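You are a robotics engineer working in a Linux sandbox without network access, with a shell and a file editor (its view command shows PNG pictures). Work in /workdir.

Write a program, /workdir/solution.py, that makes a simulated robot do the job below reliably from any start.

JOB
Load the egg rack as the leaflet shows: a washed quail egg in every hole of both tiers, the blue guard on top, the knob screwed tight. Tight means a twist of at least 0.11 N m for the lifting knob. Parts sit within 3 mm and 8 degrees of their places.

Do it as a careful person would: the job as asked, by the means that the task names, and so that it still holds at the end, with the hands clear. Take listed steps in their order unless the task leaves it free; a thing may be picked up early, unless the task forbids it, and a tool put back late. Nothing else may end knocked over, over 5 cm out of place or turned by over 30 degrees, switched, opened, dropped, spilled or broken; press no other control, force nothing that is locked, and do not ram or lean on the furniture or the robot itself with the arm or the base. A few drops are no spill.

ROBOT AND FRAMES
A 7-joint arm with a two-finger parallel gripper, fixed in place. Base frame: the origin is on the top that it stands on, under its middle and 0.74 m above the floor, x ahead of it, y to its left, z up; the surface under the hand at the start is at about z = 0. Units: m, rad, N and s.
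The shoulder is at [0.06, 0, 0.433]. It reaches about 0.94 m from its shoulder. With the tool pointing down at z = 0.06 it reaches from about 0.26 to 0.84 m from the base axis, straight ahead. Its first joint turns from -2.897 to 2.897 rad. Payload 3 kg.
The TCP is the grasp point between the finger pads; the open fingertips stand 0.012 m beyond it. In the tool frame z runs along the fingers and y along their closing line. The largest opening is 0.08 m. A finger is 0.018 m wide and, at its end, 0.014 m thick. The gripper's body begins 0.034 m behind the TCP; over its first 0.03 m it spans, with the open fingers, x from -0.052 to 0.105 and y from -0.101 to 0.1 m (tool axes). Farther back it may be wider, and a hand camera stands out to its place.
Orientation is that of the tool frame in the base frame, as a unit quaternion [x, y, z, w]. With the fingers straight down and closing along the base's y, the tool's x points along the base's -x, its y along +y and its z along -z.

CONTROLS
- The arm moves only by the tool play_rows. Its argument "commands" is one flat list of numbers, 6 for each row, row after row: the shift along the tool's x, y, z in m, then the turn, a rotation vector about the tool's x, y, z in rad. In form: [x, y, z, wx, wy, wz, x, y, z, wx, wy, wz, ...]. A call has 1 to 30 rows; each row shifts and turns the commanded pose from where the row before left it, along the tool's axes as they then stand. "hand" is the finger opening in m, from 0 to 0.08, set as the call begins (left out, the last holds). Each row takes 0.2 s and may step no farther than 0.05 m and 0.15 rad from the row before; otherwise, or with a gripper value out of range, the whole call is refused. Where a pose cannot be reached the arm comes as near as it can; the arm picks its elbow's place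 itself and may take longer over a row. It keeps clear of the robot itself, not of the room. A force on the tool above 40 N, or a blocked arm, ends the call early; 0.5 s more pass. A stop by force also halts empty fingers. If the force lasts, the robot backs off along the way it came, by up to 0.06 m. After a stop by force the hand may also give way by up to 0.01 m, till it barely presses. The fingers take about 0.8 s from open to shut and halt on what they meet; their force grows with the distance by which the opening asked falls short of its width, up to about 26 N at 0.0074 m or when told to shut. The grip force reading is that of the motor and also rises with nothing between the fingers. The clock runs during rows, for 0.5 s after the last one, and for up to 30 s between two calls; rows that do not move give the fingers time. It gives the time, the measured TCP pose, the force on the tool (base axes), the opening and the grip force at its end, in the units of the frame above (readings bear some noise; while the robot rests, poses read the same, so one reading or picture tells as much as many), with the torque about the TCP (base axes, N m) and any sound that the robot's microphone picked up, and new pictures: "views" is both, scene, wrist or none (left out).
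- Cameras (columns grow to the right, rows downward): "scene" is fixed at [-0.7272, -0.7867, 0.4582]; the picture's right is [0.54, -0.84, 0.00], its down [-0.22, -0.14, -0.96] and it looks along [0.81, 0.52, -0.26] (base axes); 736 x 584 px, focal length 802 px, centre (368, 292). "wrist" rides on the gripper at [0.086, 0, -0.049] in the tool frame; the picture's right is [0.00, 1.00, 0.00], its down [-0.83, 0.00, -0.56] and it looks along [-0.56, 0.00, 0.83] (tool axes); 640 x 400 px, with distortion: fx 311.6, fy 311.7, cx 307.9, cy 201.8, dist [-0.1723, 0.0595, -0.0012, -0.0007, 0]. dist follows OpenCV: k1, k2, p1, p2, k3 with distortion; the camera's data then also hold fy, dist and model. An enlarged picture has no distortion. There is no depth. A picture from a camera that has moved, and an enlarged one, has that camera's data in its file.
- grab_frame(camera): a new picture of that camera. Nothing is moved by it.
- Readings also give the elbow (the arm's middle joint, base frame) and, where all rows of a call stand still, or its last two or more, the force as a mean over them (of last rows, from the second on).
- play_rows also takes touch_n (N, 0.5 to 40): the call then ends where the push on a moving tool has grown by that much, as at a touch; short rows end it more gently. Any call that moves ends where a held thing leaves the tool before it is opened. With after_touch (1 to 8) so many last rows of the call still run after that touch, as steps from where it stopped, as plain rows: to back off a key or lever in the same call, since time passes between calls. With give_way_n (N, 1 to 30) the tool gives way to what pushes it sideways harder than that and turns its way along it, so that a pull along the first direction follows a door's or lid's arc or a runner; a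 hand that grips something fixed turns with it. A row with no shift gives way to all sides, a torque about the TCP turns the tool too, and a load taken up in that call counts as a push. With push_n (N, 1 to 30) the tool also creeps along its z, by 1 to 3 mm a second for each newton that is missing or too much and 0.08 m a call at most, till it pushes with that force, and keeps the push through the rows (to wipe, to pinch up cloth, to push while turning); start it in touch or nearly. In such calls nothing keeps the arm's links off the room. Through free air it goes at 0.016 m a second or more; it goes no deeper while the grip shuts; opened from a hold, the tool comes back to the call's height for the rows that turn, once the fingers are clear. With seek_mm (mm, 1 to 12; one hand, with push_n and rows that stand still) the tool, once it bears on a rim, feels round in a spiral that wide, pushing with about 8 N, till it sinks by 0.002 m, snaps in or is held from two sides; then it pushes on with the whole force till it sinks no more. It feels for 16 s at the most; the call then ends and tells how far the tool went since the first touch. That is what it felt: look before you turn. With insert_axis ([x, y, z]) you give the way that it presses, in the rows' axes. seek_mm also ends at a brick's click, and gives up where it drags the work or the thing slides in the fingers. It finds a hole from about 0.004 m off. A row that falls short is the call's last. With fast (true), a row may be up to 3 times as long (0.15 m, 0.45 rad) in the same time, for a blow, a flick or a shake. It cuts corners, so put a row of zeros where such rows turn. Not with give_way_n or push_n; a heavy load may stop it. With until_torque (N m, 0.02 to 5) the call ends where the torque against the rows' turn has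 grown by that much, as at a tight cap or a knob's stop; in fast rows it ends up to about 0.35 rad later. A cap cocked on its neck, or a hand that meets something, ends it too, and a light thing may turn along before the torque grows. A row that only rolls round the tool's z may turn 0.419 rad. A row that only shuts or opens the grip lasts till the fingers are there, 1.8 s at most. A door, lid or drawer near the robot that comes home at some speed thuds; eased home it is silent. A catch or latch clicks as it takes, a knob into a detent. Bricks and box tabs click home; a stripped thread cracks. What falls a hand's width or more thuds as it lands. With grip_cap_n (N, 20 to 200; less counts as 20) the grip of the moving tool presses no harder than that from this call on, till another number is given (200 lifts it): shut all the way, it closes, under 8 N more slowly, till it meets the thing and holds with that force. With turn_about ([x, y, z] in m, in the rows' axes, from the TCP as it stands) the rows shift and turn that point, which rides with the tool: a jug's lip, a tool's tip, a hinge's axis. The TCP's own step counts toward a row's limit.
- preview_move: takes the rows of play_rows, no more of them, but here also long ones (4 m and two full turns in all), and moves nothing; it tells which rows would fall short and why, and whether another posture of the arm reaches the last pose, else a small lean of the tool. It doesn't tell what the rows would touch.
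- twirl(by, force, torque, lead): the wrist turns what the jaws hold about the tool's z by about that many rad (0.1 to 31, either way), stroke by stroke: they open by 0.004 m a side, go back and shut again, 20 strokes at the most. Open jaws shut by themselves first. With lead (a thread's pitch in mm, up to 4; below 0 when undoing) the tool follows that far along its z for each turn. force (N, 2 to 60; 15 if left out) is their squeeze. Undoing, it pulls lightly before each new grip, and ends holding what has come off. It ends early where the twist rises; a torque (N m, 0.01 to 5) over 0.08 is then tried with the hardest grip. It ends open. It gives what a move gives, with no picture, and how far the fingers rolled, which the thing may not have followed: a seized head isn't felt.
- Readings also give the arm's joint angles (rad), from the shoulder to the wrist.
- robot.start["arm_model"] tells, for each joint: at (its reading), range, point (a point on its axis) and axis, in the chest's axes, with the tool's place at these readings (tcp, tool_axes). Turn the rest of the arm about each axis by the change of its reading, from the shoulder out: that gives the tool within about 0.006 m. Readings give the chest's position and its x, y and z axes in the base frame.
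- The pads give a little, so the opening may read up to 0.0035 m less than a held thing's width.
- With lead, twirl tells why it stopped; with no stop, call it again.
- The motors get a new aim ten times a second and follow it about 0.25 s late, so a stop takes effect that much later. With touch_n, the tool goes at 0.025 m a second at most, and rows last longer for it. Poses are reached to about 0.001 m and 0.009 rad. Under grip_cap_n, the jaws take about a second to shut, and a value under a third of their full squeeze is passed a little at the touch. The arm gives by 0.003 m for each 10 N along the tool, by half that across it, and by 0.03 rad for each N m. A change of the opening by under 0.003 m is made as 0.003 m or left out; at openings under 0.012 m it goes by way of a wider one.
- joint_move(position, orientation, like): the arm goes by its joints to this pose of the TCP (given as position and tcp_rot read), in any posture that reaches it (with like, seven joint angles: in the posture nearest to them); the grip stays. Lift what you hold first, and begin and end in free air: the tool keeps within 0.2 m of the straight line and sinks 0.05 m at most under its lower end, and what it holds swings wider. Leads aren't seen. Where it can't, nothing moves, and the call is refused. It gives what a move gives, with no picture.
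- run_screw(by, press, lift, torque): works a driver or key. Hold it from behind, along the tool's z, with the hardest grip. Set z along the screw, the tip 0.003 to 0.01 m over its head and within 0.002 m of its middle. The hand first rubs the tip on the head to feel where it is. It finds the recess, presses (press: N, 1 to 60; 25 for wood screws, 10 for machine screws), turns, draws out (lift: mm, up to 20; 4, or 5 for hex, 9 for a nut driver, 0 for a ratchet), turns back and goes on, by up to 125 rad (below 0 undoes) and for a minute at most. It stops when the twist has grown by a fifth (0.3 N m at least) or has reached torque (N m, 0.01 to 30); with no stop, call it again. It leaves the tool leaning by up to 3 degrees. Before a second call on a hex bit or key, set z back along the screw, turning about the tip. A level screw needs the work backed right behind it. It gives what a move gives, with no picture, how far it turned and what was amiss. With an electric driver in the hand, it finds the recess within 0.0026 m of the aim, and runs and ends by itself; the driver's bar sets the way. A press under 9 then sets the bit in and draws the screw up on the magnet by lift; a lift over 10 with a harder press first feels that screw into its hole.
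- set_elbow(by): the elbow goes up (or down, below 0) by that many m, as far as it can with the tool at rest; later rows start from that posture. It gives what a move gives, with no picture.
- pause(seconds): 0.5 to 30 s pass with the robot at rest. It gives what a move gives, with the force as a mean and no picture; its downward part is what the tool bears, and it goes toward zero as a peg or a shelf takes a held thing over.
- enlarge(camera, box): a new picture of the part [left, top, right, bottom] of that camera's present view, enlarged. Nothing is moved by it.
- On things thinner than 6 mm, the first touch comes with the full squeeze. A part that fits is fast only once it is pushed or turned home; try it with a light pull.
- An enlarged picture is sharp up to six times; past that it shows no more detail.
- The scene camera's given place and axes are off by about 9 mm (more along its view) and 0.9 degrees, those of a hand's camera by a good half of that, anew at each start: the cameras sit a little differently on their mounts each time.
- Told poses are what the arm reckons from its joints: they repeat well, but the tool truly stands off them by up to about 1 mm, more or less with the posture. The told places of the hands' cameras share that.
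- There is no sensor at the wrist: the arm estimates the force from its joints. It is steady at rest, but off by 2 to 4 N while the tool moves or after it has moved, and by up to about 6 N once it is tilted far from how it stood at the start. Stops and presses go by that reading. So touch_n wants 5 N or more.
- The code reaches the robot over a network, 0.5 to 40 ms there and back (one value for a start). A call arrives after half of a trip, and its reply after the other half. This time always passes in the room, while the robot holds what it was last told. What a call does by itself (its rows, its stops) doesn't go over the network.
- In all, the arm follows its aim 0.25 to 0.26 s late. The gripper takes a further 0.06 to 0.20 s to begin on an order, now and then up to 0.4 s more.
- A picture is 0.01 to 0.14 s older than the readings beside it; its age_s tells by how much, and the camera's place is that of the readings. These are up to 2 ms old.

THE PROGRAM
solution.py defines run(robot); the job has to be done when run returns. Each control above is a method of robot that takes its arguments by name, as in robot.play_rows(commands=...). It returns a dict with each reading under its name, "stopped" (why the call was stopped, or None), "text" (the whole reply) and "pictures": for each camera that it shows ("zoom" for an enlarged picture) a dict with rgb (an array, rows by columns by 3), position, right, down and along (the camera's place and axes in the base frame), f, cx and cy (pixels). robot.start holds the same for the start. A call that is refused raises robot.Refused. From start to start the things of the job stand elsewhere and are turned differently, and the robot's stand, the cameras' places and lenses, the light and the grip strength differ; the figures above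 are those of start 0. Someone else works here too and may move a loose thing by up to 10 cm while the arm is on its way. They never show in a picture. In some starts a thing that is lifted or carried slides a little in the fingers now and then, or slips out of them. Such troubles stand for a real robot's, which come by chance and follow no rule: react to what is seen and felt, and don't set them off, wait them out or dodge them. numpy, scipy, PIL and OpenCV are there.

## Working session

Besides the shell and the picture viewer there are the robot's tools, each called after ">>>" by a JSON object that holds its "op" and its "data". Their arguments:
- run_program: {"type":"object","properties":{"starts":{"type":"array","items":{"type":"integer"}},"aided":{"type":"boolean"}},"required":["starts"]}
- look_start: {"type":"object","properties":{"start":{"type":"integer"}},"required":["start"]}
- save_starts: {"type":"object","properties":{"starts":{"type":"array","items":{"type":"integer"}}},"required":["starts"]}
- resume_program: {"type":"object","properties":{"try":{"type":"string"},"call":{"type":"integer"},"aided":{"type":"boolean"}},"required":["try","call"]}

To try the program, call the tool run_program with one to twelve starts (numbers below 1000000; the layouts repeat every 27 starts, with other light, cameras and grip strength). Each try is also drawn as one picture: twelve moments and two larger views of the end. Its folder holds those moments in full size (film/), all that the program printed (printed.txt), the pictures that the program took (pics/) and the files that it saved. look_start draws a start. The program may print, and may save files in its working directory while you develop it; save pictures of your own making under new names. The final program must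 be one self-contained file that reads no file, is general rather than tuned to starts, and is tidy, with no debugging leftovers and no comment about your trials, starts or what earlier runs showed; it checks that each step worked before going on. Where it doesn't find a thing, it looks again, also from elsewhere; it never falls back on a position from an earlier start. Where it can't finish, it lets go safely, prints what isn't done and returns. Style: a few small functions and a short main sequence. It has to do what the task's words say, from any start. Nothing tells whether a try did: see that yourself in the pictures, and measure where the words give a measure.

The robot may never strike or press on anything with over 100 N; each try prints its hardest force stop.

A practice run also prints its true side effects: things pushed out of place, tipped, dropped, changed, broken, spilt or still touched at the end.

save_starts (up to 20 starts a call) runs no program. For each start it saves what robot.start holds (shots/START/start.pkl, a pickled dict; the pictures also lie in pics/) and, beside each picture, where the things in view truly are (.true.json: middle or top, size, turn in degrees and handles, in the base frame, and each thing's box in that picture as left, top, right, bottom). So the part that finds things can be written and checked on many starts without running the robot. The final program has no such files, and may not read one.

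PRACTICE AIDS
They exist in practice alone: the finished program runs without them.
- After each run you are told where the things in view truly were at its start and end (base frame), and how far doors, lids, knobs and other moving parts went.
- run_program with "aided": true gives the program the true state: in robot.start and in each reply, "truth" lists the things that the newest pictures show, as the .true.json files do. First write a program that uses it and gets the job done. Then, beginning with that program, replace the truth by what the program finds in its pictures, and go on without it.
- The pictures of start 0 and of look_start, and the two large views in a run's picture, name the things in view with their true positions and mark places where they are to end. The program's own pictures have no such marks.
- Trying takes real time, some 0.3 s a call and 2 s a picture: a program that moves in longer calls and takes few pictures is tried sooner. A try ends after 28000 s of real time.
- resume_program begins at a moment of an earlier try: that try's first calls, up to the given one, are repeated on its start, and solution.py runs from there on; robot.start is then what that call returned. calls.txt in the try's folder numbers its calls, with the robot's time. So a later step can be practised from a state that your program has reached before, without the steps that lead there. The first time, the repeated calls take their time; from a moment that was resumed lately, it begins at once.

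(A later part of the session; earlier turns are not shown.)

```bash
cd /workdir && sed -n 1400,1710p solution.py
```

```text
    bench.measure_held()
    if awkward(bench.held):
        raise Trouble("the " + shape.name + " has slid in the fingers")
    return places_for(bench, shape, slot)[k]


def lower(bench, place):
    """Set the held part down in its place. Where it can be pressed home, it has to be felt to bear."""
    arm, shape = bench.arm, bench.held.shape
    above, _, seat, *_ = placing_way(shape, place, bench.held.pose)
    home = place @ inv(bench.held.pose)
    near = shifted(home, (0.008 if shape is EGG else STUD_TOP + 0.008 - place[2, 3]) * UP)
    bench.check(arm.move(above, step=0.01) or arm.move(near, step=0.015))
    press = 0.0005 if shape is EGG or seat[2, 3] > home[2, 3] + 0.001 else 0.0045
    for _ in range(1 if shape is EGG else 2):
        arm.move(shifted(seat, -press * UP), step=0.004, touch_n=8)
        if shape is KNOB and arm.pose[2, 3] > seat[2, 3] + 0.003:
            arm.note(bench.robot.play_rows(commands=[0.0] * 30, push_n=8, seek_mm=2))
        if -0.003 < arm.pose[2, 3] - seat[2, 3] < (0.0015 if shape is EGG and bench.attempt < 2 else 0.003):
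            return
    arm.move(shifted(arm.pose, (above[2, 3] - arm.pose[2, 3]) * UP), step=0.008)
    raise Trouble("the " + shape.name + " does not come to rest in its place")


def screwing_way(rack, turn):
    """Down to the knob, and round with it."""
    start = shifted(attitude(turn, 0), apply(rack.pose, (KNOB_SEAT + 0.027) * UP))
    return [backed(start, 0.07)] + [start @ frame(turn=angle * UP) for angle in np.linspace(0, STROKE, 6)]


def stroke(bench, start, angle, **until):
    """Turn the knob, pressing on it so that its thread takes and the rack stays. Tells whether it resisted."""
    arm, pressed = bench.arm, backed(start, -0.003)
    end = pressed @ frame(THREAD_LENGTH * angle / THREAD_TURN * UP, angle * UP)
    arm.grip(0.0, grip_cap_n=20)
    if abs(arm.opening - KNOB.width) > 0.004:
        arm.grip(KNOB.opening)
        raise Lost("the fingers missed the knob")
    stopped = arm.move(pressed, end, aim=start, **until)
    bench.turned += wrapped(yaw_of(start) - yaw_of(arm.pose))
    arm.grip(KNOB.opening)
    if stopped and "torque grew" in stopped:
        return True
    bench.check(stopped or arm.move(start, aim=end))
    return False


def strokes(bench, turn, angles, **until):
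    """Go down to the knob, turn it by these angles, and see how far the rack went along. Tells whether it resisted."""
    arm, yaw = bench.arm, yaw_of(bench.rack.pose)
    above, start, *_ = screwing_way(bench.rack, turn)
    try:
        bench.check(arm.move(above, hand=KNOB.opening) or arm.move(start, step=0.005, touch_n=10))
        resisted = any(stroke(bench, start, angle, **until) for angle in angles)
    finally:
        arm.move(above, step=0.01)
    bench.check_rack()
    bench.turned -= wrapped(yaw - yaw_of(bench.rack.pose), SIXTH)
    return resisted


def screw(bench):
    """Turn the knob down its thread, till it is felt to be tight and seen to be down."""
    ways = [screwing_way(bench.rack, turn) for turn in YAWS]
    costs, postures = bench.planner(KNOB.opening).rate(ways, POSTURES + SWIVELLED)
    k = costs.argmin()
    if not np.isfinite(costs[k]):
        raise Trouble("there is no clear way to turn the knob")
    bench.travel(postures[k])
    bench.check_rack()
    for _ in range(8):
        left = THREAD_TURN - bench.turned
        if left > 0.2:
            count = int(left / STROKE) + 1
            strokes(bench, YAWS[k], [left / count] * min(count, 5))
        elif strokes(bench, YAWS[k], [0.5], until_torque=KNOB_TWIST):
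            pose = bench.seek_on_post(KNOB, KNOB_SEAT)
            if pose is None or pose[2, 3] > KNOB_SEAT + 0.002:
                raise Trouble("the knob is not seen to be down")
            return
    raise Trouble("the knob does not get tight")


def let_go(bench, place):
    arm, part = bench.arm, bench.held
    way = placing_way(part.shape, place, inv(arm.pose) @ place)
    arm.grip(part.shape.opening)
    bench.held = None
    bench.mount_part(Thing(part.shape, place, part.skin))
    bench.check(arm.move(way[3], step=0.005) or arm.move(*way[4:]))


def confirm(bench, part):
    """Check that a part sits in its place, and give its pose. One that doesn't is wanted again."""
    pose = bench.inspect(part)
    if pose is None:
        with suppress(Trouble):
            bench.measure_rack()
        pose = bench.inspect(part)
    if pose is None:
        bench.unmount(part)
        raise Lost("can't see the " + part.shape.name + " in its place")
    return pose


def take_out(bench, egg, pose, leans):
    """Lift an egg out of its hole again."""
    bench.unmount(egg)
    try:
        pick(bench, [Thing(EGG, pose, egg.skin)], egg.pose[:3, 3], (*leans, -10, -25))
    finally:
        if not bench.held:
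            bench.mount_part(Thing(EGG, bench.rack.pose @ egg.pose, egg.skin))


def free_spots(bench, shape):
    """Spots of the tray with room for a part, the handiest first."""
    tray = bench.scenery[0]
    grid = apply(tray.pose, [(x, y, TRAY_TOP) for x, y in product(np.arange(-0.08, 0.09, 0.02), repeat=2)])
    room = ball_gaps(grid[:, None], shape.radius, np.vstack([thing.bulk() for thing in [tray, *bench.loose]]))
    handy = np.minimum(room, 0.04) - 0.1 * abs(np.linalg.norm(grid[:, :2] - SHOULDER, axis=1) - 0.4)
    return [grid[k] for k in np.argsort(-handy) if room[k] > 0.005]


def set_down(bench):
    """Stand an egg back where it came from, and another held part on the tray, as nearly upright as may be."""
    arm, shape, grip = bench.arm, bench.held.shape, bench.held.pose
    spots = (free_spots(bench, shape)[:6] if shape is not EGG else []) or [bench.taken_from]
    tip = (attitude(0, 0) if endwise(grip) else inv(grip) @ frame(turn=(0, overturn(shape, grip), 0))) @ grip
    places = list(product(spots, YAWS[::2]))
    ways = [picking_way(Thing(shape, shape.resting(spot, frame(turn=yaw * UP) @ tip)), inv(grip))[::-1]
            for spot, yaw in places]
    costs, postures = bench.planner(shape.opening).rate(ways)
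    k = costs.argmin()
    if not np.isfinite(costs[k]):
        raise Trouble("there is no clear way to set the " + shape.name + " down")
    bench.travel(postures[k])
    bench.check(arm.move(*ways[k][1:3], step=0.015))
    arm.move(shifted(ways[k][3], -0.001 * UP), step=0.004, touch_n=8)
    arm.grip(shape.opening)
    bench.loose.append(Thing(shape, frame(places[k][0], places[k][1] * UP), bench.held.skin))
    bench.held = None
    bench.check(arm.move(*ways[k][4:], step=0.015))


def room_for_rack(bench):
    """A short shift that gives the rack room toward the arm, its plate and the leaflet, and keeps off the rest."""
    tray, board, leaflet, _ = bench.scenery
    others = [thing.bulk()[:, :3] for thing in [*bench.loose, leaflet]]
    others += [apply(thing.pose, thing.shape.outline(None)[:, 0]) for thing in (tray, board)]
    lengths = np.r_[0, 0.015:0.11:0.01][:, None]
    shifts = polar(lengths, YAWS)
    spots = bench.rack.pose[:3, 3] + shifts
    gaps = np.linalg.norm(spots[:, :, None, :2] - np.vstack(others)[:, :2], axis=3).min(2)
    spare = np.minimum(np.linalg.norm(spots[..., :2] - SHOULDER, axis=2) - 0.305,
                       np.linalg.norm(from_stand(spots), axis=2) - 0.14)
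    lack = np.maximum(0, -spare) + np.maximum(0, apply(inv(leaflet.pose), spots)[..., 0] + 0.13)
    costs = 2 * lack + np.maximum(0, 0.02 - spare) + 0.2 * lengths + 1.2 * np.maximum(0, lengths - 0.035)
    costs[np.minimum.accumulate(gaps) < min(0.08, gaps[0, 0])] = np.inf
    return shifts.reshape(-1, 3)[costs.argmin()] * (lack[0, 0] > 0)


def make_room(bench):
    """Move the rack a little, if it stands where the arm can't work over it."""
    bench.measure_rack()
    arm, rack, shift = bench.arm, bench.rack, room_for_rack(bench)
    if not shift.any():
        return
    goal = shifted(rack.pose, shift)
    grasps = [rack.pose @ grasp_on(rack.shape, turn * SIXTH, 45 * DEG) for turn in range(6)]
    ways = [[backed(grasp, 0.08), grasp, shifted(grasp, 0.005 * UP), shifted(grasp, 0.005 * UP + shift),
             shifted(grasp, shift), backed(shifted(grasp, shift), 0.05)] for grasp in grasps]
    costs, postures = bench.planner(0.035, without=rack).rate(ways)
    way = ways[costs.argmin()]
    if not np.isfinite(costs.min()):
        raise Trouble("there is no clear way to take the rack")
    bench.travel(postures[costs.argmin()])
    if bench.sight(rack) > 0.003:
        raise Trouble("the rack is not where it was")
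    stopped = arm.move(backed(way[1], 0.03), step=0.015, hand=0.035) or arm.move(way[1], step=0.005, touch_n=10)
    if not stopped:
        arm.grip(0.0, grip_cap_n=200)
        if abs(arm.opening - rack.shape.width) < 0.003 and not arm.move(*way[2:4], step=0.005):
            arm.move(way[4], step=0.002)
            rack.pose = goal
        arm.grip(0.035)
    bench.check(arm.move(backed(arm.pose, 0.08), step=0.015))
    bench.measure_rack()
    if apart(rack.pose, goal) > 0.012:
        raise Trouble("the rack has not come along")


def fetch(bench, shape, slot, leans):
    """Have a part of this shape in the hand, in a grip that will do."""
    if bench.held and bench.attempt in (3, 6):
        set_down(bench)
    for _ in range(3):
        if not bench.held:
            if not bench.stocked:
                bench.take_stock()
            pick(bench, [part for part in bench.loose if part.shape is shape], slot, leans)
        if not awkward(bench.held):
            return
        set_down(bench)
    raise Trouble("can't get a good grip of the " + shape.name)


def check_post(bench, shape, slot, leans):
    """A missing part may have fallen onto the post: there it stays if it is home, or else is taken up again."""
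    pose = bench.seek_on_post(shape, slot[2])
    if pose is None:
        return
    place = min(places_for(bench, shape, slot), key=lambda place: abs(place - pose).max())
    if np.linalg.norm((pose - place)[:3, 3]) < 0.002:
        bench.mount_part(Thing(shape, place))
    else:
        pick(bench, [Thing(shape, pose)], slot, leans)


def put_on(bench, shape, slot, leans):
    """Bring a part to its slot of the rack. The hand leans by one of these angles (degrees), at best the first."""
    if bench.attempt and not (bench.stocked or bench.held or bench.in_slot(slot) or shape is EGG):
        check_post(bench, shape, slot, leans)
    if not bench.in_slot(slot):
        fetch(bench, shape, slot, leans)
        place = bring(bench, slot)
        lower(bench, place)
        let_go(bench, place)
    return confirm(bench, bench.in_slot(slot))


def stand_egg(bench, slot, leans, limit):
    """Have an egg in a hole, askew by no more than the limit (degrees); later attempts allow a little more."""
    if bench.in_slot(slot):
        bench.look_down(apply(bench.rack.pose, slot[2] * UP))
    pose = put_on(bench, EGG, slot, leans)
    if tilt_of(pose) > (limit + 0.5 * bench.attempt) * DEG:
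        take_out(bench, bench.in_slot(slot), pose, leans)
        raise Trouble("the egg stood askew")


def recover(bench, trouble):
    """Note what a trouble means: a part may have left the fingers, or not be where it was."""
    arm = bench.arm
    arm.rest()
    dropped = bench.held and misfit(bench.held.shape, bench.held.pose, arm.opening) > 0.006
    if dropped:
        bench.held = None
    if dropped or isinstance(trouble, Lost):
        bench.stocked = False
    if not bench.held and arm.opening < 0.03:
        arm.grip(0.035)


def persist(bench, step, *arguments):
    """Do a step, and try again where it doesn't work."""
    for bench.attempt in range(ATTEMPTS):
        try:
            return step(bench, *arguments)
        except (Trouble, bench.robot.Refused) as trouble:
            recover(bench, trouble)
            reason = str(trouble)
    raise Trouble(reason)


def fill_tier(bench, level, leans):
    """Stand an egg in each hole, the nearest first. Further rounds right any that has been shaken askew."""
    outward = np.arctan2(*(bench.rack.pose[:2, 3] - SHOULDER)[::-1])
    holes = round((outward - yaw_of(bench.rack.pose)) / SIXTH) + np.array([3, 4, 2, 5, 1, 0])
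    for limit in EGG_TILTS:
        before = list(bench.mounted)
        for slot in polar(HOLE_CIRCLE, holes * SIXTH, level + EGG_IN_TIER):
            persist(bench, stand_egg, slot, leans, limit)
        if bench.mounted == before:
            return


def stand_back(bench):
    """Put down what the hand still holds, and take the hand out of the way."""
    if bench.held:
        set_down(bench)
    if bench.rack:
        bench.overview(bench.rack.pose[:3, 3])


def run(robot):
    bench = Bench(robot)
    try:
        persist(bench, Bench.get_bearings)
        persist(bench, Bench.take_stock)
        persist(bench, make_room)
        persist(bench, put_on, TIER, LOWER_SEAT * UP, (45, 0))
        fill_tier(bench, LOWER_SEAT, (10, 20, 30, 45))
        persist(bench, put_on, SPACER, SPACER_SEAT * UP, (45, 15, 0))
        persist(bench, put_on, TIER, UPPER_SEAT * UP, (45, 0))
        fill_tier(bench, UPPER_SEAT, (0, 10, 20, 30, 45))
        persist(bench, put_on, GUARD, GUARD_SEAT * UP, (0,))
        persist(bench, put_on, KNOB, (KNOB_SEAT + THREAD_LENGTH) * UP, (0, 40))
        persist(bench, screw)
        print("The rack is loaded and its knob is tight.")
    except Trouble as trouble:
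        missing = [f"put on {count} x {shape.name}" for shape, count in Counter(bench.wanted).items()]
        print(f"Not finished: {trouble}. Still to do:", ", ".join([*missing, "screw the knob tight."]))
    try:
        persist(bench, stand_back)
    except Trouble as trouble:
        print(f"The hand is not clear: {trouble}.")
```

>>> {"op": "run_program", "data": {"starts": [343,344,345,346,347,348,349,350,351,352,353,354], "aided": false}}

```text
start 343: the program ran to its end; ended at 1086 s after 833 calls; force stops 0; side effects: none; picture: runs/075_start343/film.png
truly, at the start (base frame, m): egg rack foot middle [0.332, 0.316, 0.067], turned -79.0 degrees; egg tier middle [0.254, 0.141, 0.027], turned -91.0 degrees; washed quail egg middle [0.214, 0.628, 0.03], turned -90.0 degrees; washed quail egg middle [0.214, 0.576, 0.03], turned 0.0 degrees; washed quail egg middle [0.214, 0.524, 0.03], turned 90.0 degrees; washed quail egg middle [0.214, 0.472, 0.03], turned 180.0 degrees; washed quail egg middle [0.266, 0.628, 0.03], turned -90.0 degrees; washed quail egg middle [0.266, 0.576, 0.03], turned 0.0 degrees; egg tier middle [0.251, -0.019, 0.027], turned -91.0 degrees; washed quail egg middle [0.266, 0.524, 0.03], turned 90.0 degrees; washed quail egg middle [0.266, 0.472, 0.03], turned 180.0 degrees; washed quail egg middle [0.318, 0.628, 0.03], turned -90.0 degrees; washed quail egg middle [0.318, 0.576, 0.03], turned 0.0 degrees; washed quail egg middle [0.318, 0.524, 0.03], turned 90.0 degrees; washed quail egg middle [0.318, 0.472, 0.03], turned 180.0 degrees; orange spacer middle [0.354, -0.002, 0.018], turned 103.0 degrees
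truly, at the end (base frame, m): egg rack foot middle [0.331, 0.315, 0.067], turned -78.0 degrees; egg tier middle [0.331, 0.314, 0.089], turned -20.0 degrees; washed quail egg middle [0.322, 0.36, 0.036], turned 12.0 degrees; washed quail egg middle [0.288, 0.329, 0.036], turned -107.0 degrees; washed quail egg middle [0.339, 0.269, 0.085], turned 8.0 degrees; washed quail egg middle [0.296, 0.285, 0.085], turned 170.0 degrees; egg tier middle [0.331, 0.315, 0.041], turned -78.0 degrees; washed quail egg middle [0.297, 0.284, 0.036], turned -137.0 degrees; washed quail egg middle [0.324, 0.36, 0.085], turned 3.0 degrees; washed quail egg middle [0.374, 0.299, 0.084], turned -160.0 degrees; washed quail egg middle [0.288, 0.33, 0.084], turned -165.0 degrees; washed quail egg middle [0.367, 0.344, 0.085], turned -179.0 degrees; blue egg guard middle [0.331, 0.314, 0.114], turned -78.0 degrees; lifting knob middle [0.331, 0.315, 0.137], turned -155.0 degrees; tier board middle [0.318, 0.059, 0.016], turned -91.0 degrees; egg rack leaflet middle [0.612, 0.392, 0.133], turned -95.0 degrees
The rack is loaded and its knob is tight.

start 344: the program ran to its end; ended at 1036 s after 760 calls; force stops 0; side effects: none; picture: runs/075_start344/film.png
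truly, at the start (base frame, m): egg rack foot middle [0.312, 0.129, 0.067], turned -99.0 degrees; egg tier middle [0.227, -0.08, 0.027], turned -85.0 degrees; washed quail egg middle [0.214, 0.428, 0.03], turned -90.0 degrees; washed quail egg middle [0.214, 0.376, 0.03], turned 0.0 degrees; washed quail egg middle [0.214, 0.324, 0.03], turned 90.0 degrees; washed quail egg middle [0.214, 0.272, 0.03], turned 180.0 degrees; washed quail egg middle [0.266, 0.428, 0.03], turned -90.0 degrees; washed quail egg middle [0.266, 0.376, 0.03], turned 0.0 degrees; egg tier middle [0.241, -0.239, 0.027], turned -85.0 degrees; washed quail egg middle [0.266, 0.324, 0.03], turned 90.0 degrees; washed quail egg middle [0.266, 0.272, 0.03], turned 180.0 degrees; washed quail egg middle [0.318, 0.428, 0.03], turned -90.0 degrees; washed quail egg middle [0.318, 0.376, 0.03], turned 0.0 degrees; washed quail egg middle [0.318, 0.324, 0.03], turned 90.0 degrees; washed quail egg middle [0.318, 0.272, 0.03], turned 180.0 degrees; orange spacer middle [0.393, -0.169, 0.018], turned -86.0 degrees
truly, at the end (base frame, m): egg rack foot middle [0.34, 0.148, 0.067], turned -107.0 degrees; egg tier middle [0.341, 0.148, 0.089], turned -108.0 degrees; washed quail egg middle [0.354, 0.192, 0.035], turned -129.0 degrees; washed quail egg middle [0.295, 0.138, 0.085], turned -175.0 degrees; washed quail egg middle [0.327, 0.105, 0.085], turned 38.0 degrees; egg tier middle [0.341, 0.148, 0.041], turned 13.0 degrees; washed quail egg middle [0.296, 0.137, 0.036], turned -67.0 degrees; washed quail egg middle [0.309, 0.181, 0.036], turned -135.0 degrees; washed quail egg middle [0.31, 0.182, 0.085], turned -50.0 degrees; washed quail egg middle [0.372, 0.114, 0.085], turned 9.0 degrees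; washed quail egg middle [0.354, 0.192, 0.084], turned 109.0 degrees; washed quail egg middle [0.385, 0.158, 0.085], turned -127.0 degrees; blue egg guard middle [0.341, 0.148, 0.114], turned -48.0 degrees; lifting knob middle [0.34, 0.148, 0.137], turned 34.0 degrees; egg rack leaflet middle [0.62, 0.121, 0.133], turned -85.0 degrees; green egg board middle [0.269, 0.35, 0.016], turned -90.0 degrees
The rack is loaded and its knob is tight.

start 345: the program ran to its end; ended at 1079 s after 835 calls; force stops 0; side effects: none; picture: runs/075_start345/film.png
truly, at the start (base frame, m): egg rack foot middle [0.327, 0.331, 0.067], turned 162.0 degrees; egg tier middle [0.256, 0.127, 0.027], turned -90.0 degrees; washed quail egg middle [0.214, 0.642, 0.03], turned -91.0 degrees; washed quail egg middle [0.213, 0.59, 0.03], turned -1.0 degrees; washed quail egg middle [0.212, 0.538, 0.03], turned 89.0 degrees; washed quail egg middle [0.211, 0.486, 0.03], turned 179.0 degrees; washed quail egg middle [0.266, 0.641, 0.03], turned -91.0 degrees; washed quail egg middle [0.265, 0.589, 0.03], turned -1.0 degrees; egg tier middle [0.256, -0.033, 0.027], turned -90.0 degrees; washed quail egg middle [0.264, 0.537, 0.03], turned 89.0 degrees; washed quail egg middle [0.263, 0.485, 0.03], turned 179.0 degrees; washed quail egg middle [0.318, 0.64, 0.03], turned -91.0 degrees; washed quail egg middle [0.317, 0.588, 0.03], turned -1.0 degrees; washed quail egg middle [0.316, 0.536, 0.03], turned 89.0 degrees; washed quail egg middle [0.315, 0.484, 0.03], turned 179.0 degrees; orange spacer middle [0.413, -0.012, 0.018], turned 109.0 degrees
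truly, at the end (base frame, m): egg rack foot middle [0.327, 0.332, 0.067], turned 161.0 degrees; egg tier middle [0.327, 0.332, 0.041], turned -20.0 degrees; washed quail egg middle [0.291, 0.303, 0.085], turned 70.0 degrees; washed quail egg middle [0.362, 0.361, 0.036], turned -19.0 degrees; washed quail egg middle [0.334, 0.286, 0.084], turned 18.0 degrees; washed quail egg middle [0.319, 0.377, 0.035], turned 17.0 degrees; egg tier middle [0.327, 0.332, 0.089], turned -21.0 degrees; washed quail egg middle [0.291, 0.302, 0.036], turned -138.0 degrees; washed quail egg middle [0.283, 0.347, 0.036], turned -157.0 degrees; washed quail egg middle [0.32, 0.377, 0.084], turned 10.0 degrees; washed quail egg middle [0.369, 0.314, 0.084], turned -158.0 degrees; washed quail egg middle [0.284, 0.348, 0.084], turned -164.0 degrees; washed quail egg middle [0.363, 0.36, 0.085], turned 69.0 degrees; blue egg guard middle [0.327, 0.332, 0.114], turned -81.0 degrees; lifting knob middle [0.327, 0.332, 0.137], turned 112.0 degrees; egg rack leaflet middle [0.595, 0.277, 0.133], turned -87.0 degrees
The rack is loaded and its knob is tight.

start 346: the program ran to its end; ended at 1003 s after 749 calls; force stops 0; side effects: none; picture: runs/075_start346/film.png
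truly, at the start (base frame, m): egg rack foot middle [0.351, 0.077, 0.067], turned -65.0 degrees; egg tier middle [0.256, -0.115, 0.027], turned -90.0 degrees; washed quail egg middle [0.214, 0.378, 0.03], turned -90.0 degrees; washed quail egg middle [0.214, 0.326, 0.03], turned 0.0 degrees; washed quail egg middle [0.214, 0.274, 0.03], turned 90.0 degrees; washed quail egg middle [0.214, 0.222, 0.03], turned 180.0 degrees; washed quail egg middle [0.266, 0.378, 0.03], turned -90.0 degrees; washed quail egg middle [0.266, 0.326, 0.03], turned 0.0 degrees; egg tier middle [0.256, -0.275, 0.027], turned -90.0 degrees; washed quail egg middle [0.266, 0.274, 0.03], turned 90.0 degrees; washed quail egg middle [0.266, 0.222, 0.03], turned 180.0 degrees; washed quail egg middle [0.318, 0.378, 0.03], turned -90.0 degrees; washed quail egg middle [0.318, 0.326, 0.03], turned 0.0 degrees; washed quail egg middle [0.318, 0.274, 0.03], turned 90.0 degrees; washed quail egg middle [0.318, 0.222, 0.03], turned 180.0 degrees; orange spacer middle [0.357, -0.339, 0.018], turned -9.0 degrees
truly, at the end (base frame, m): egg rack foot middle [0.363, 0.105, 0.067], turned -65.0 degrees; egg tier middle [0.363, 0.105, 0.041], turned 53.0 degrees; washed quail egg middle [0.336, 0.068, 0.036], turned 121.0 degrees; washed quail egg middle [0.345, 0.148, 0.036], turned 18.0 degrees; washed quail egg middle [0.317, 0.109, 0.084], turned 133.0 degrees; washed quail egg middle [0.409, 0.101, 0.084], turned -180.0 degrees; washed quail egg middle [0.317, 0.11, 0.036], turned -6.0 degrees; egg tier middle [0.363, 0.105, 0.089], turned -125.0 degrees; washed quail egg middle [0.391, 0.142, 0.035], turned 46.0 degrees; washed quail egg middle [0.383, 0.063, 0.084], turned -176.0 degrees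; washed quail egg middle [0.344, 0.147, 0.084], turned 43.0 degrees; washed quail egg middle [0.337, 0.067, 0.085], turned -20.0 degrees; washed quail egg middle [0.39, 0.143, 0.085], turned 9.0 degrees; blue egg guard middle [0.363, 0.105, 0.114], turned -126.0 degrees; lifting knob middle [0.363, 0.105, 0.137], turned -58.0 degrees; egg rack leaflet middle [0.592, -0.026, 0.133], turned -88.0 degrees
The rack is loaded and its knob is tight.

start 347: the program ran to its end; ended at 965 s after 726 calls; force stops 0; side effects: none; picture: runs/075_start347/film.png
truly, at the start (base frame, m): egg rack foot middle [0.457, -0.075, 0.067], turned 24.0 degrees; egg tier middle [0.568, -0.251, 0.027], turned -47.0 degrees; washed quail egg middle [0.202, 0.1, 0.03], turned -45.0 degrees; washed quail egg middle [0.239, 0.064, 0.03], turned 45.0 degrees; washed quail egg middle [0.276, 0.027, 0.03], turned 135.0 degrees; washed quail egg middle [0.312, -0.01, 0.03], turned -135.0 degrees; washed quail egg middle [0.239, 0.137, 0.03], turned -45.0 degrees; washed quail egg middle [0.276, 0.101, 0.03], turned 45.0 degrees; egg tier middle [0.677, -0.369, 0.027], turned -47.0 degrees; washed quail egg middle [0.312, 0.064, 0.03], turned 135.0 degrees; washed quail egg middle [0.349, 0.027, 0.03], turned -135.0 degrees; washed quail egg middle [0.276, 0.174, 0.03], turned -45.0 degrees; washed quail egg middle [0.313, 0.137, 0.03], turned 45.0 degrees; washed quail egg middle [0.349, 0.1, 0.03], turned 135.0 degrees; washed quail egg middle [0.386, 0.064, 0.03], turned -135.0 degrees; orange spacer middle [0.764, -0.22, 0.018], turned 69.0 degrees
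truly, at the end (base frame, m): egg rack foot middle [0.457, -0.075, 0.067], turned 26.0 degrees; egg tier middle [0.457, -0.076, 0.041], turned 25.0 degrees; washed quail egg middle [0.495, -0.101, 0.085], turned 0.0 degrees; washed quail egg middle [0.498, -0.055, 0.085], turned -112.0 degrees; washed quail egg middle [0.46, -0.029, 0.084], turned 166.0 degrees; washed quail egg middle [0.453, -0.121, 0.085], turned -127.0 degrees; washed quail egg middle [0.415, -0.095, 0.084], turned -62.0 degrees; egg tier middle [0.457, -0.075, 0.089], turned -94.0 degrees; washed quail egg middle [0.453, -0.121, 0.036], turned 100.0 degrees; washed quail egg middle [0.419, -0.049, 0.085], turned 5.0 degrees; washed quail egg middle [0.494, -0.102, 0.036], turned 37.0 degrees; washed quail egg middle [0.415, -0.095, 0.036], turned -4.0 degrees; blue egg guard middle [0.457, -0.075, 0.114], turned -35.0 degrees; lifting knob middle [0.457, -0.075, 0.137], turned 26.0 degrees; green egg board middle [0.297, 0.086, 0.016], turned -45.0 degrees
The rack is loaded and its knob is tight.

start 348: the program ran to its end; ended at 1112 s after 824 calls; force stops 0; side effects: none; picture: runs/075_start348/film.png
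truly, at the start (base frame, m): egg rack foot middle [0.302, 0.219, 0.067], turned 96.0 degrees; egg tier middle [0.246, 0.03, 0.027], turned -87.0 degrees; washed quail egg middle [0.214, 0.528, 0.03], turned -90.0 degrees; washed quail egg middle [0.214, 0.476, 0.03], turned 0.0 degrees; washed quail egg middle [0.214, 0.424, 0.03], turned 90.0 degrees; washed quail egg middle [0.214, 0.372, 0.03], turned 180.0 degrees; washed quail egg middle [0.266, 0.528, 0.03], turned -90.0 degrees; washed quail egg middle [0.266, 0.476, 0.03], turned 0.0 degrees; egg tier middle [0.255, -0.13, 0.027], turned -87.0 degrees; washed quail egg middle [0.266, 0.424, 0.03], turned 90.0 degrees; washed quail egg middle [0.266, 0.372, 0.03], turned 180.0 degrees; washed quail egg middle [0.318, 0.528, 0.03], turned -90.0 degrees; washed quail egg middle [0.318, 0.476, 0.03], turned 0.0 degrees; washed quail egg middle [0.318, 0.424, 0.03], turned 90.0 degrees; washed quail egg middle [0.318, 0.372, 0.03], turned 180.0 degrees; orange spacer middle [0.371, -0.148, 0.018], turned 180.0 degrees
truly, at the end (base frame, m): egg rack foot middle [0.302, 0.218, 0.067], turned 97.0 degrees; egg tier middle [0.302, 0.218, 0.089], turned -85.0 degrees; washed quail egg middle [0.297, 0.264, 0.036], turned 174.0 degrees; washed quail egg middle [0.34, 0.244, 0.035], turned 15.0 degrees; washed quail egg middle [0.306, 0.172, 0.084], turned 90.0 degrees; washed quail egg middle [0.264, 0.192, 0.085], turned 149.0 degrees; egg tier middle [0.302, 0.218, 0.041], turned -25.0 degrees; washed quail egg middle [0.264, 0.191, 0.036], turned -150.0 degrees; washed quail egg middle [0.26, 0.237, 0.036], turned -99.0 degrees; washed quail egg middle [0.26, 0.238, 0.085], turned 52.0 degrees; washed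 quail egg middle [0.344, 0.198, 0.085], turned 30.0 degrees; washed quail egg middle [0.298, 0.264, 0.085], turned 122.0 degrees; washed quail egg middle [0.339, 0.244, 0.084], turned 175.0 degrees; blue egg guard middle [0.302, 0.218, 0.114], turned -84.0 degrees; lifting knob middle [0.302, 0.218, 0.137], turned -77.0 degrees; egg rack leaflet middle [0.603, 0.197, 0.133], turned -85.0 degrees
The rack is loaded and its knob is tight.

start 349: the program ran to its end; ended at 1187 s after 883 calls; force stops 0; side effects: none; picture: runs/075_start349/film.png
truly, at the start (base frame, m): egg rack foot middle [0.36, 0.132, 0.067], turned 104.0 degrees; egg tier middle [0.231, -0.066, 0.027], turned -90.0 degrees; washed quail egg middle [0.218, 0.428, 0.03], turned -92.0 degrees; washed quail egg middle [0.216, 0.377, 0.03], turned -2.0 degrees; washed quail egg middle [0.215, 0.325, 0.03], turned 88.0 degrees; washed quail egg middle [0.214, 0.273, 0.03], turned 178.0 degrees; washed quail egg middle [0.27, 0.427, 0.03], turned -92.0 degrees; washed quail egg middle [0.268, 0.375, 0.03], turned -2.0 degrees; egg tier middle [0.231, -0.226, 0.027], turned -90.0 degrees; washed quail egg middle [0.267, 0.323, 0.03], turned 88.0 degrees; washed quail egg middle [0.266, 0.271, 0.03], turned 178.0 degrees; washed quail egg middle [0.322, 0.426, 0.03], turned -92.0 degrees; washed quail egg middle [0.32, 0.374, 0.03], turned -2.0 degrees; washed quail egg middle [0.319, 0.322, 0.03], turned 88.0 degrees; washed quail egg middle [0.318, 0.27, 0.03], turned 178.0 degrees; orange spacer middle [0.351, -0.289, 0.018], turned 140.0 degrees
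truly, at the end (base frame, m): egg rack foot middle [0.347, 0.153, 0.067], turned 107.0 degrees; egg tier middle [0.346, 0.154, 0.089], turned 48.0 degrees; washed quail egg middle [0.334, 0.198, 0.036], turned 93.0 degrees; washed quail egg middle [0.316, 0.12, 0.084], turned -7.0 degrees; washed quail egg middle [0.302, 0.165, 0.035], turned 78.0 degrees; egg tier middle [0.347, 0.153, 0.041], turned 46.0 degrees; washed quail egg middle [0.379, 0.186, 0.036], turned 33.0 degrees; washed quail egg middle [0.391, 0.144, 0.085], turned -28.0 degrees; washed quail egg middle [0.361, 0.11, 0.084], turned -88.0 degrees; washed quail egg middle [0.301, 0.163, 0.085], turned 113.0 degrees; washed quail egg middle [0.332, 0.197, 0.085], turned -14.0 degrees; washed quail egg middle [0.377, 0.188, 0.084], turned 133.0 degrees; blue egg guard middle [0.347, 0.153, 0.114], turned -74.0 degrees; lifting knob middle [0.347, 0.153, 0.137], turned -62.0 degrees; egg rack leaflet middle [0.575, 0.167, 0.133], turned -90.0 degrees; green egg board middle [0.272, 0.35, 0.016], turned -91.0 degrees
The rack is loaded and its knob is tight.

start 350: the program ran to its end; ended at 1147 s after 867 calls; force stops 0; side effects: none; picture: runs/075_start350/film.png
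truly, at the start (base frame, m): egg rack foot middle [0.389, 0.128, 0.067], turned -77.0 degrees; egg tier middle [0.253, -0.057, 0.027], turned -88.0 degrees; washed quail egg middle [0.215, 0.429, 0.03], turned -92.0 degrees; washed quail egg middle [0.214, 0.377, 0.03], turned -2.0 degrees; washed quail egg middle [0.213, 0.325, 0.03], turned 89.0 degrees; washed quail egg middle [0.212, 0.273, 0.03], turned 178.0 degrees; washed quail egg middle [0.267, 0.428, 0.03], turned -92.0 degrees; washed quail egg middle [0.266, 0.376, 0.03], turned -2.0 degrees; egg tier middle [0.257, -0.217, 0.027], turned -88.0 degrees; washed quail egg middle [0.265, 0.324, 0.03], turned 88.0 degrees; washed quail egg middle [0.264, 0.272, 0.03], turned 179.0 degrees; washed quail egg middle [0.319, 0.427, 0.03], turned -92.0 degrees; washed quail egg middle [0.318, 0.375, 0.03], turned -2.0 degrees; washed quail egg middle [0.317, 0.323, 0.03], turned 88.0 degrees; washed quail egg middle [0.316, 0.271, 0.03], turned 179.0 degrees; orange spacer middle [0.378, -0.162, 0.018], turned 1.0 degrees
truly, at the end (base frame, m): egg rack foot middle [0.389, 0.129, 0.067], turned -77.0 degrees; egg tier middle [0.39, 0.129, 0.089], turned -18.0 degrees; washed quail egg middle [0.346, 0.145, 0.035], turned 63.0 degrees; washed quail egg middle [0.425, 0.158, 0.035], turned -69.0 degrees; washed quail egg middle [0.346, 0.143, 0.084], turned -158.0 degrees; washed quail egg middle [0.354, 0.099, 0.035], turned -120.0 degrees; egg tier middle [0.389, 0.129, 0.041], turned -20.0 degrees; washed quail egg middle [0.382, 0.174, 0.036], turned 98.0 degrees; washed quail egg middle [0.356, 0.098, 0.084], turned -69.0 degrees; washed quail egg middle [0.38, 0.174, 0.085], turned -83.0 degrees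; washed quail egg middle [0.424, 0.16, 0.085], turned 28.0 degrees; washed quail egg middle [0.399, 0.084, 0.084], turned 59.0 degrees; washed quail egg middle [0.433, 0.115, 0.085], turned -132.0 degrees; blue egg guard middle [0.39, 0.129, 0.114], turned -18.0 degrees; lifting knob middle [0.389, 0.129, 0.137], turned 63.0 degrees; egg rack leaflet middle [0.613, 0.202, 0.133], turned -84.0 degrees
The rack is loaded and its knob is tight.

start 351: the program ran to its end; ended at 1172 s after 878 calls; force stops 0; side effects: none; picture: runs/075_start351/film.png
truly, at the start (base frame, m): egg rack foot middle [0.339, -0.101, 0.067], turned -126.0 degrees; egg tier middle [0.151, -0.176, 0.027], turned -137.0 degrees; washed quail egg middle [0.489, 0.186, 0.03], turned -135.0 degrees; washed quail egg middle [0.453, 0.15, 0.03], turned -45.0 degrees; washed quail egg middle [0.416, 0.113, 0.03], turned 45.0 degrees; washed quail egg middle [0.379, 0.076, 0.03], turned 135.0 degrees; washed quail egg middle [0.526, 0.15, 0.03], turned -135.0 degrees; washed quail egg middle [0.489, 0.113, 0.03], turned -45.0 degrees; egg tier middle [0.034, -0.286, 0.027], turned -137.0 degrees; washed quail egg middle [0.453, 0.076, 0.03], turned 45.0 degrees; washed quail egg middle [0.416, 0.04, 0.03], turned 135.0 degrees; washed quail egg middle [0.563, 0.113, 0.03], turned -135.0 degrees; washed quail egg middle [0.526, 0.076, 0.03], turned -45.0 degrees; washed quail egg middle [0.489, 0.04, 0.03], turned 45.0 degrees; washed quail egg middle [0.452, 0.003, 0.03], turned 135.0 degrees; orange spacer middle [0.188, -0.359, 0.018], turned 49.0 degrees
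truly, at the end (base frame, m): egg rack foot middle [0.374, -0.101, 0.067], turned -126.0 degrees; egg tier middle [0.374, -0.101, 0.089], turned -10.0 degrees; washed quail egg middle [0.329, -0.095, 0.035], turned -103.0 degrees; washed quail egg middle [0.329, -0.094, 0.085], turned -47.0 degrees; washed quail egg middle [0.346, -0.137, 0.036], turned 144.0 degrees; egg tier middle [0.374, -0.101, 0.041], turned -8.0 degrees; washed quail egg middle [0.345, -0.137, 0.085], turned -37.0 degrees; washed quail egg middle [0.39, -0.145, 0.085], turned -77.0 degrees; washed quail egg middle [0.404, -0.066, 0.084], turned -15.0 degrees; washed quail egg middle [0.358, -0.058, 0.085], turned -167.0 degrees; washed quail egg middle [0.419, -0.109, 0.084], turned 22.0 degrees; blue egg guard middle [0.374, -0.102, 0.114], turned -68.0 degrees; lifting knob middle [0.374, -0.101, 0.137], turned -55.0 degrees; egg rack leaflet middle [0.471, -0.403, 0.133], turned -122.0 degrees; green egg board middle [0.473, 0.092, 0.016], turned -135.0 degrees
The rack is loaded and its knob is tight.

start 352: the program ran to its end; ended at 1034 s after 759 calls; force stops 0; side effects: none; picture: runs/075_start352/film.png
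truly, at the start (base frame, m): egg rack foot middle [0.35, 0.132, 0.067], turned -82.0 degrees; egg tier middle [0.221, -0.054, 0.027], turned -89.0 degrees; washed quail egg middle [0.214, 0.428, 0.03], turned -90.0 degrees; washed quail egg middle [0.214, 0.376, 0.03], turned 0.0 degrees; washed quail egg middle [0.214, 0.324, 0.03], turned 90.0 degrees; washed quail egg middle [0.214, 0.272, 0.03], turned 180.0 degrees; washed quail egg middle [0.266, 0.428, 0.03], turned -90.0 degrees; washed quail egg middle [0.266, 0.376, 0.03], turned 0.0 degrees; egg tier middle [0.223, -0.214, 0.027], turned -89.0 degrees; washed quail egg middle [0.266, 0.324, 0.03], turned 90.0 degrees; washed quail egg middle [0.266, 0.272, 0.03], turned 180.0 degrees; washed quail egg middle [0.318, 0.428, 0.03], turned -90.0 degrees; washed quail egg middle [0.318, 0.376, 0.03], turned 0.0 degrees; washed quail egg middle [0.318, 0.324, 0.03], turned 90.0 degrees; washed quail egg middle [0.318, 0.272, 0.03], turned 180.0 degrees; orange spacer middle [0.407, -0.135, 0.018], turned -89.0 degrees
truly, at the end (base frame, m): egg rack foot middle [0.351, 0.132, 0.067], turned -80.0 degrees; egg tier middle [0.351, 0.131, 0.089], turned -20.0 degrees; washed quail egg middle [0.308, 0.147, 0.084], turned -159.0 degrees; washed quail egg middle [0.308, 0.148, 0.035], turned 66.0 degrees; egg tier middle [0.351, 0.131, 0.041], turned -20.0 degrees; washed quail egg middle [0.343, 0.177, 0.035], turned 104.0 degrees; washed quail egg middle [0.358, 0.086, 0.085], turned 168.0 degrees; washed quail egg middle [0.315, 0.102, 0.085], turned 141.0 degrees; washed quail egg middle [0.394, 0.115, 0.084], turned 13.0 degrees; washed quail egg middle [0.343, 0.177, 0.084], turned 101.0 degrees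; washed quail egg middle [0.386, 0.161, 0.085], turned 79.0 degrees; blue egg guard middle [0.351, 0.132, 0.114], turned -80.0 degrees; lifting knob middle [0.351, 0.132, 0.137], turned 108.0 degrees; egg rack leaflet middle [0.617, 0.154, 0.133], turned -94.0 degrees; green egg board middle [0.27, 0.349, 0.016], turned -90.0 degrees
The rack is loaded and its knob is tight.

start 353: the program ran to its end; ended at 1025 s after 787 calls; force stops 0; side effects: none; picture: runs/075_start353/film.png
truly, at the start (base frame, m): egg rack foot middle [0.329, 0.126, 0.067], turned 177.0 degrees; egg tier middle [0.245, -0.043, 0.027], turned -90.0 degrees; washed quail egg middle [0.214, 0.428, 0.03], turned -90.0 degrees; washed quail egg middle [0.214, 0.376, 0.03], turned 0.0 degrees; washed quail egg middle [0.214, 0.324, 0.03], turned 90.0 degrees; washed quail egg middle [0.214, 0.272, 0.03], turned 180.0 degrees; washed quail egg middle [0.266, 0.428, 0.03], turned -90.0 degrees; washed quail egg middle [0.266, 0.376, 0.03], turned 0.0 degrees; egg tier middle [0.245, -0.203, 0.027], turned -90.0 degrees; washed quail egg middle [0.266, 0.324, 0.03], turned 90.0 degrees; washed quail egg middle [0.266, 0.272, 0.03], turned 180.0 degrees; washed quail egg middle [0.318, 0.428, 0.03], turned -90.0 degrees; washed quail egg middle [0.318, 0.376, 0.03], turned 0.0 degrees; washed quail egg middle [0.318, 0.324, 0.03], turned 90.0 degrees; washed quail egg middle [0.318, 0.272, 0.03], turned 180.0 degrees; orange spacer middle [0.412, -0.16, 0.018], turned -165.0 degrees
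truly, at the end (base frame, m): egg rack foot middle [0.364, 0.125, 0.067], turned 179.0 degrees; egg tier middle [0.364, 0.125, 0.089], turned -1.0 degrees; washed quail egg middle [0.341, 0.085, 0.035], turned 124.0 degrees; washed quail egg middle [0.34, 0.086, 0.084], turned 30.0 degrees; egg tier middle [0.364, 0.125, 0.041], turned 0.0 degrees; washed quail egg middle [0.318, 0.126, 0.084], turned 80.0 degrees; washed quail egg middle [0.342, 0.165, 0.084], turned -59.0 degrees; washed quail egg middle [0.386, 0.084, 0.084], turned -53.0 degrees; washed quail egg middle [0.388, 0.164, 0.085], turned 61.0 degrees; washed quail egg middle [0.41, 0.124, 0.085], turned -159.0 degrees; blue egg guard middle [0.364, 0.125, 0.114], turned -61.0 degrees; lifting knob middle [0.364, 0.125, 0.137], turned -82.0 degrees; egg rack leaflet middle [0.618, 0.126, 0.133], turned -88.0 degrees; green egg board middle [0.271, 0.35, 0.016], turned -90.0 degrees
The rack is loaded and its knob is tight.

start 354: the program ran to its end; ended at 996 s after 752 calls; force stops 0; side effects: none; picture: runs/075_start354/film.png
truly, at the start (base frame, m): egg rack foot middle [0.463, 0.278, 0.067], turned -88.0 degrees; egg tier middle [0.641, 0.237, 0.027], turned 2.0 degrees; washed quail egg middle [0.165, 0.215, 0.03], turned 0.0 degrees; washed quail egg middle [0.217, 0.215, 0.03], turned 90.0 degrees; washed quail egg middle [0.269, 0.215, 0.03], turned -180.0 degrees; washed quail egg middle [0.321, 0.215, 0.03], turned -90.0 degrees; washed quail egg middle [0.165, 0.267, 0.03], turned 0.0 degrees; washed quail egg middle [0.217, 0.267, 0.03], turned 90.0 degrees; egg tier middle [0.801, 0.242, 0.027], turned 2.0 degrees; washed quail egg middle [0.268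, 0.267, 0.03], turned 180.0 degrees; washed quail egg middle [0.321, 0.267, 0.03], turned -90.0 degrees; washed quail egg middle [0.164, 0.319, 0.03], turned 0.0 degrees; washed quail egg middle [0.216, 0.319, 0.03], turned 90.0 degrees; washed quail egg middle [0.268, 0.319, 0.03], turned 180.0 degrees; washed quail egg middle [0.32, 0.319, 0.03], turned -90.0 degrees; orange spacer middle [0.733, 0.377, 0.018], turned 102.0 degrees
truly, at the end (base frame, m): egg rack foot middle [0.463, 0.278, 0.067], turned -87.0 degrees; egg tier middle [0.463, 0.278, 0.041], turned 91.0 degrees; washed quail egg middle [0.501, 0.305, 0.085], turned 69.0 degrees; washed quail egg middle [0.459, 0.324, 0.084], turned 87.0 degrees; washed quail egg middle [0.463, 0.232, 0.036], turned -176.0 degrees; washed quail egg middle [0.504, 0.259, 0.084], turned -2.0 degrees; washed quail egg middle [0.421, 0.298, 0.084], turned 2.0 degrees; egg tier middle [0.463, 0.278, 0.089], turned 95.0 degrees; washed quail egg middle [0.466, 0.232, 0.084], turned -95.0 degrees; washed quail egg middle [0.425, 0.252, 0.084], turned -177.0 degrees; washed quail egg middle [0.502, 0.302, 0.035], turned -51.0 degrees; washed quail egg middle [0.503, 0.256, 0.035], turned -139.0 degrees; blue egg guard middle [0.463, 0.278, 0.114], turned -27.0 degrees; lifting knob middle [0.463, 0.278, 0.137], turned -50.0 degrees; green egg board middle [0.243, 0.27, 0.016], turned 0.0 degrees
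The rack is loaded and its knob is tight.
```

```bash
cd /workdir && cat dev/ends.py; python3 dev/ends.py 075
```

```text
import sys,glob
from PIL import Image, ImageDraw
ds=sorted(glob.glob('/workdir/runs/%s_*'%sys.argv[1])); W,H=440,350
im=Image.new('RGB',(4*W,((len(ds)+3)//4)*H))
for k,d in enumerate(ds):
    p=Image.open(sorted(glob.glob(d+'/film/11_*'))[0]).convert('RGB'); p.thumbnail((W,H))
    ImageDraw.Draw(p).text((4,4),d.split('_')[-1],fill=(255,255,0)); im.paste(p,(k%4*W,k//4*H))
im.save('/workdir/v/a.png')
```

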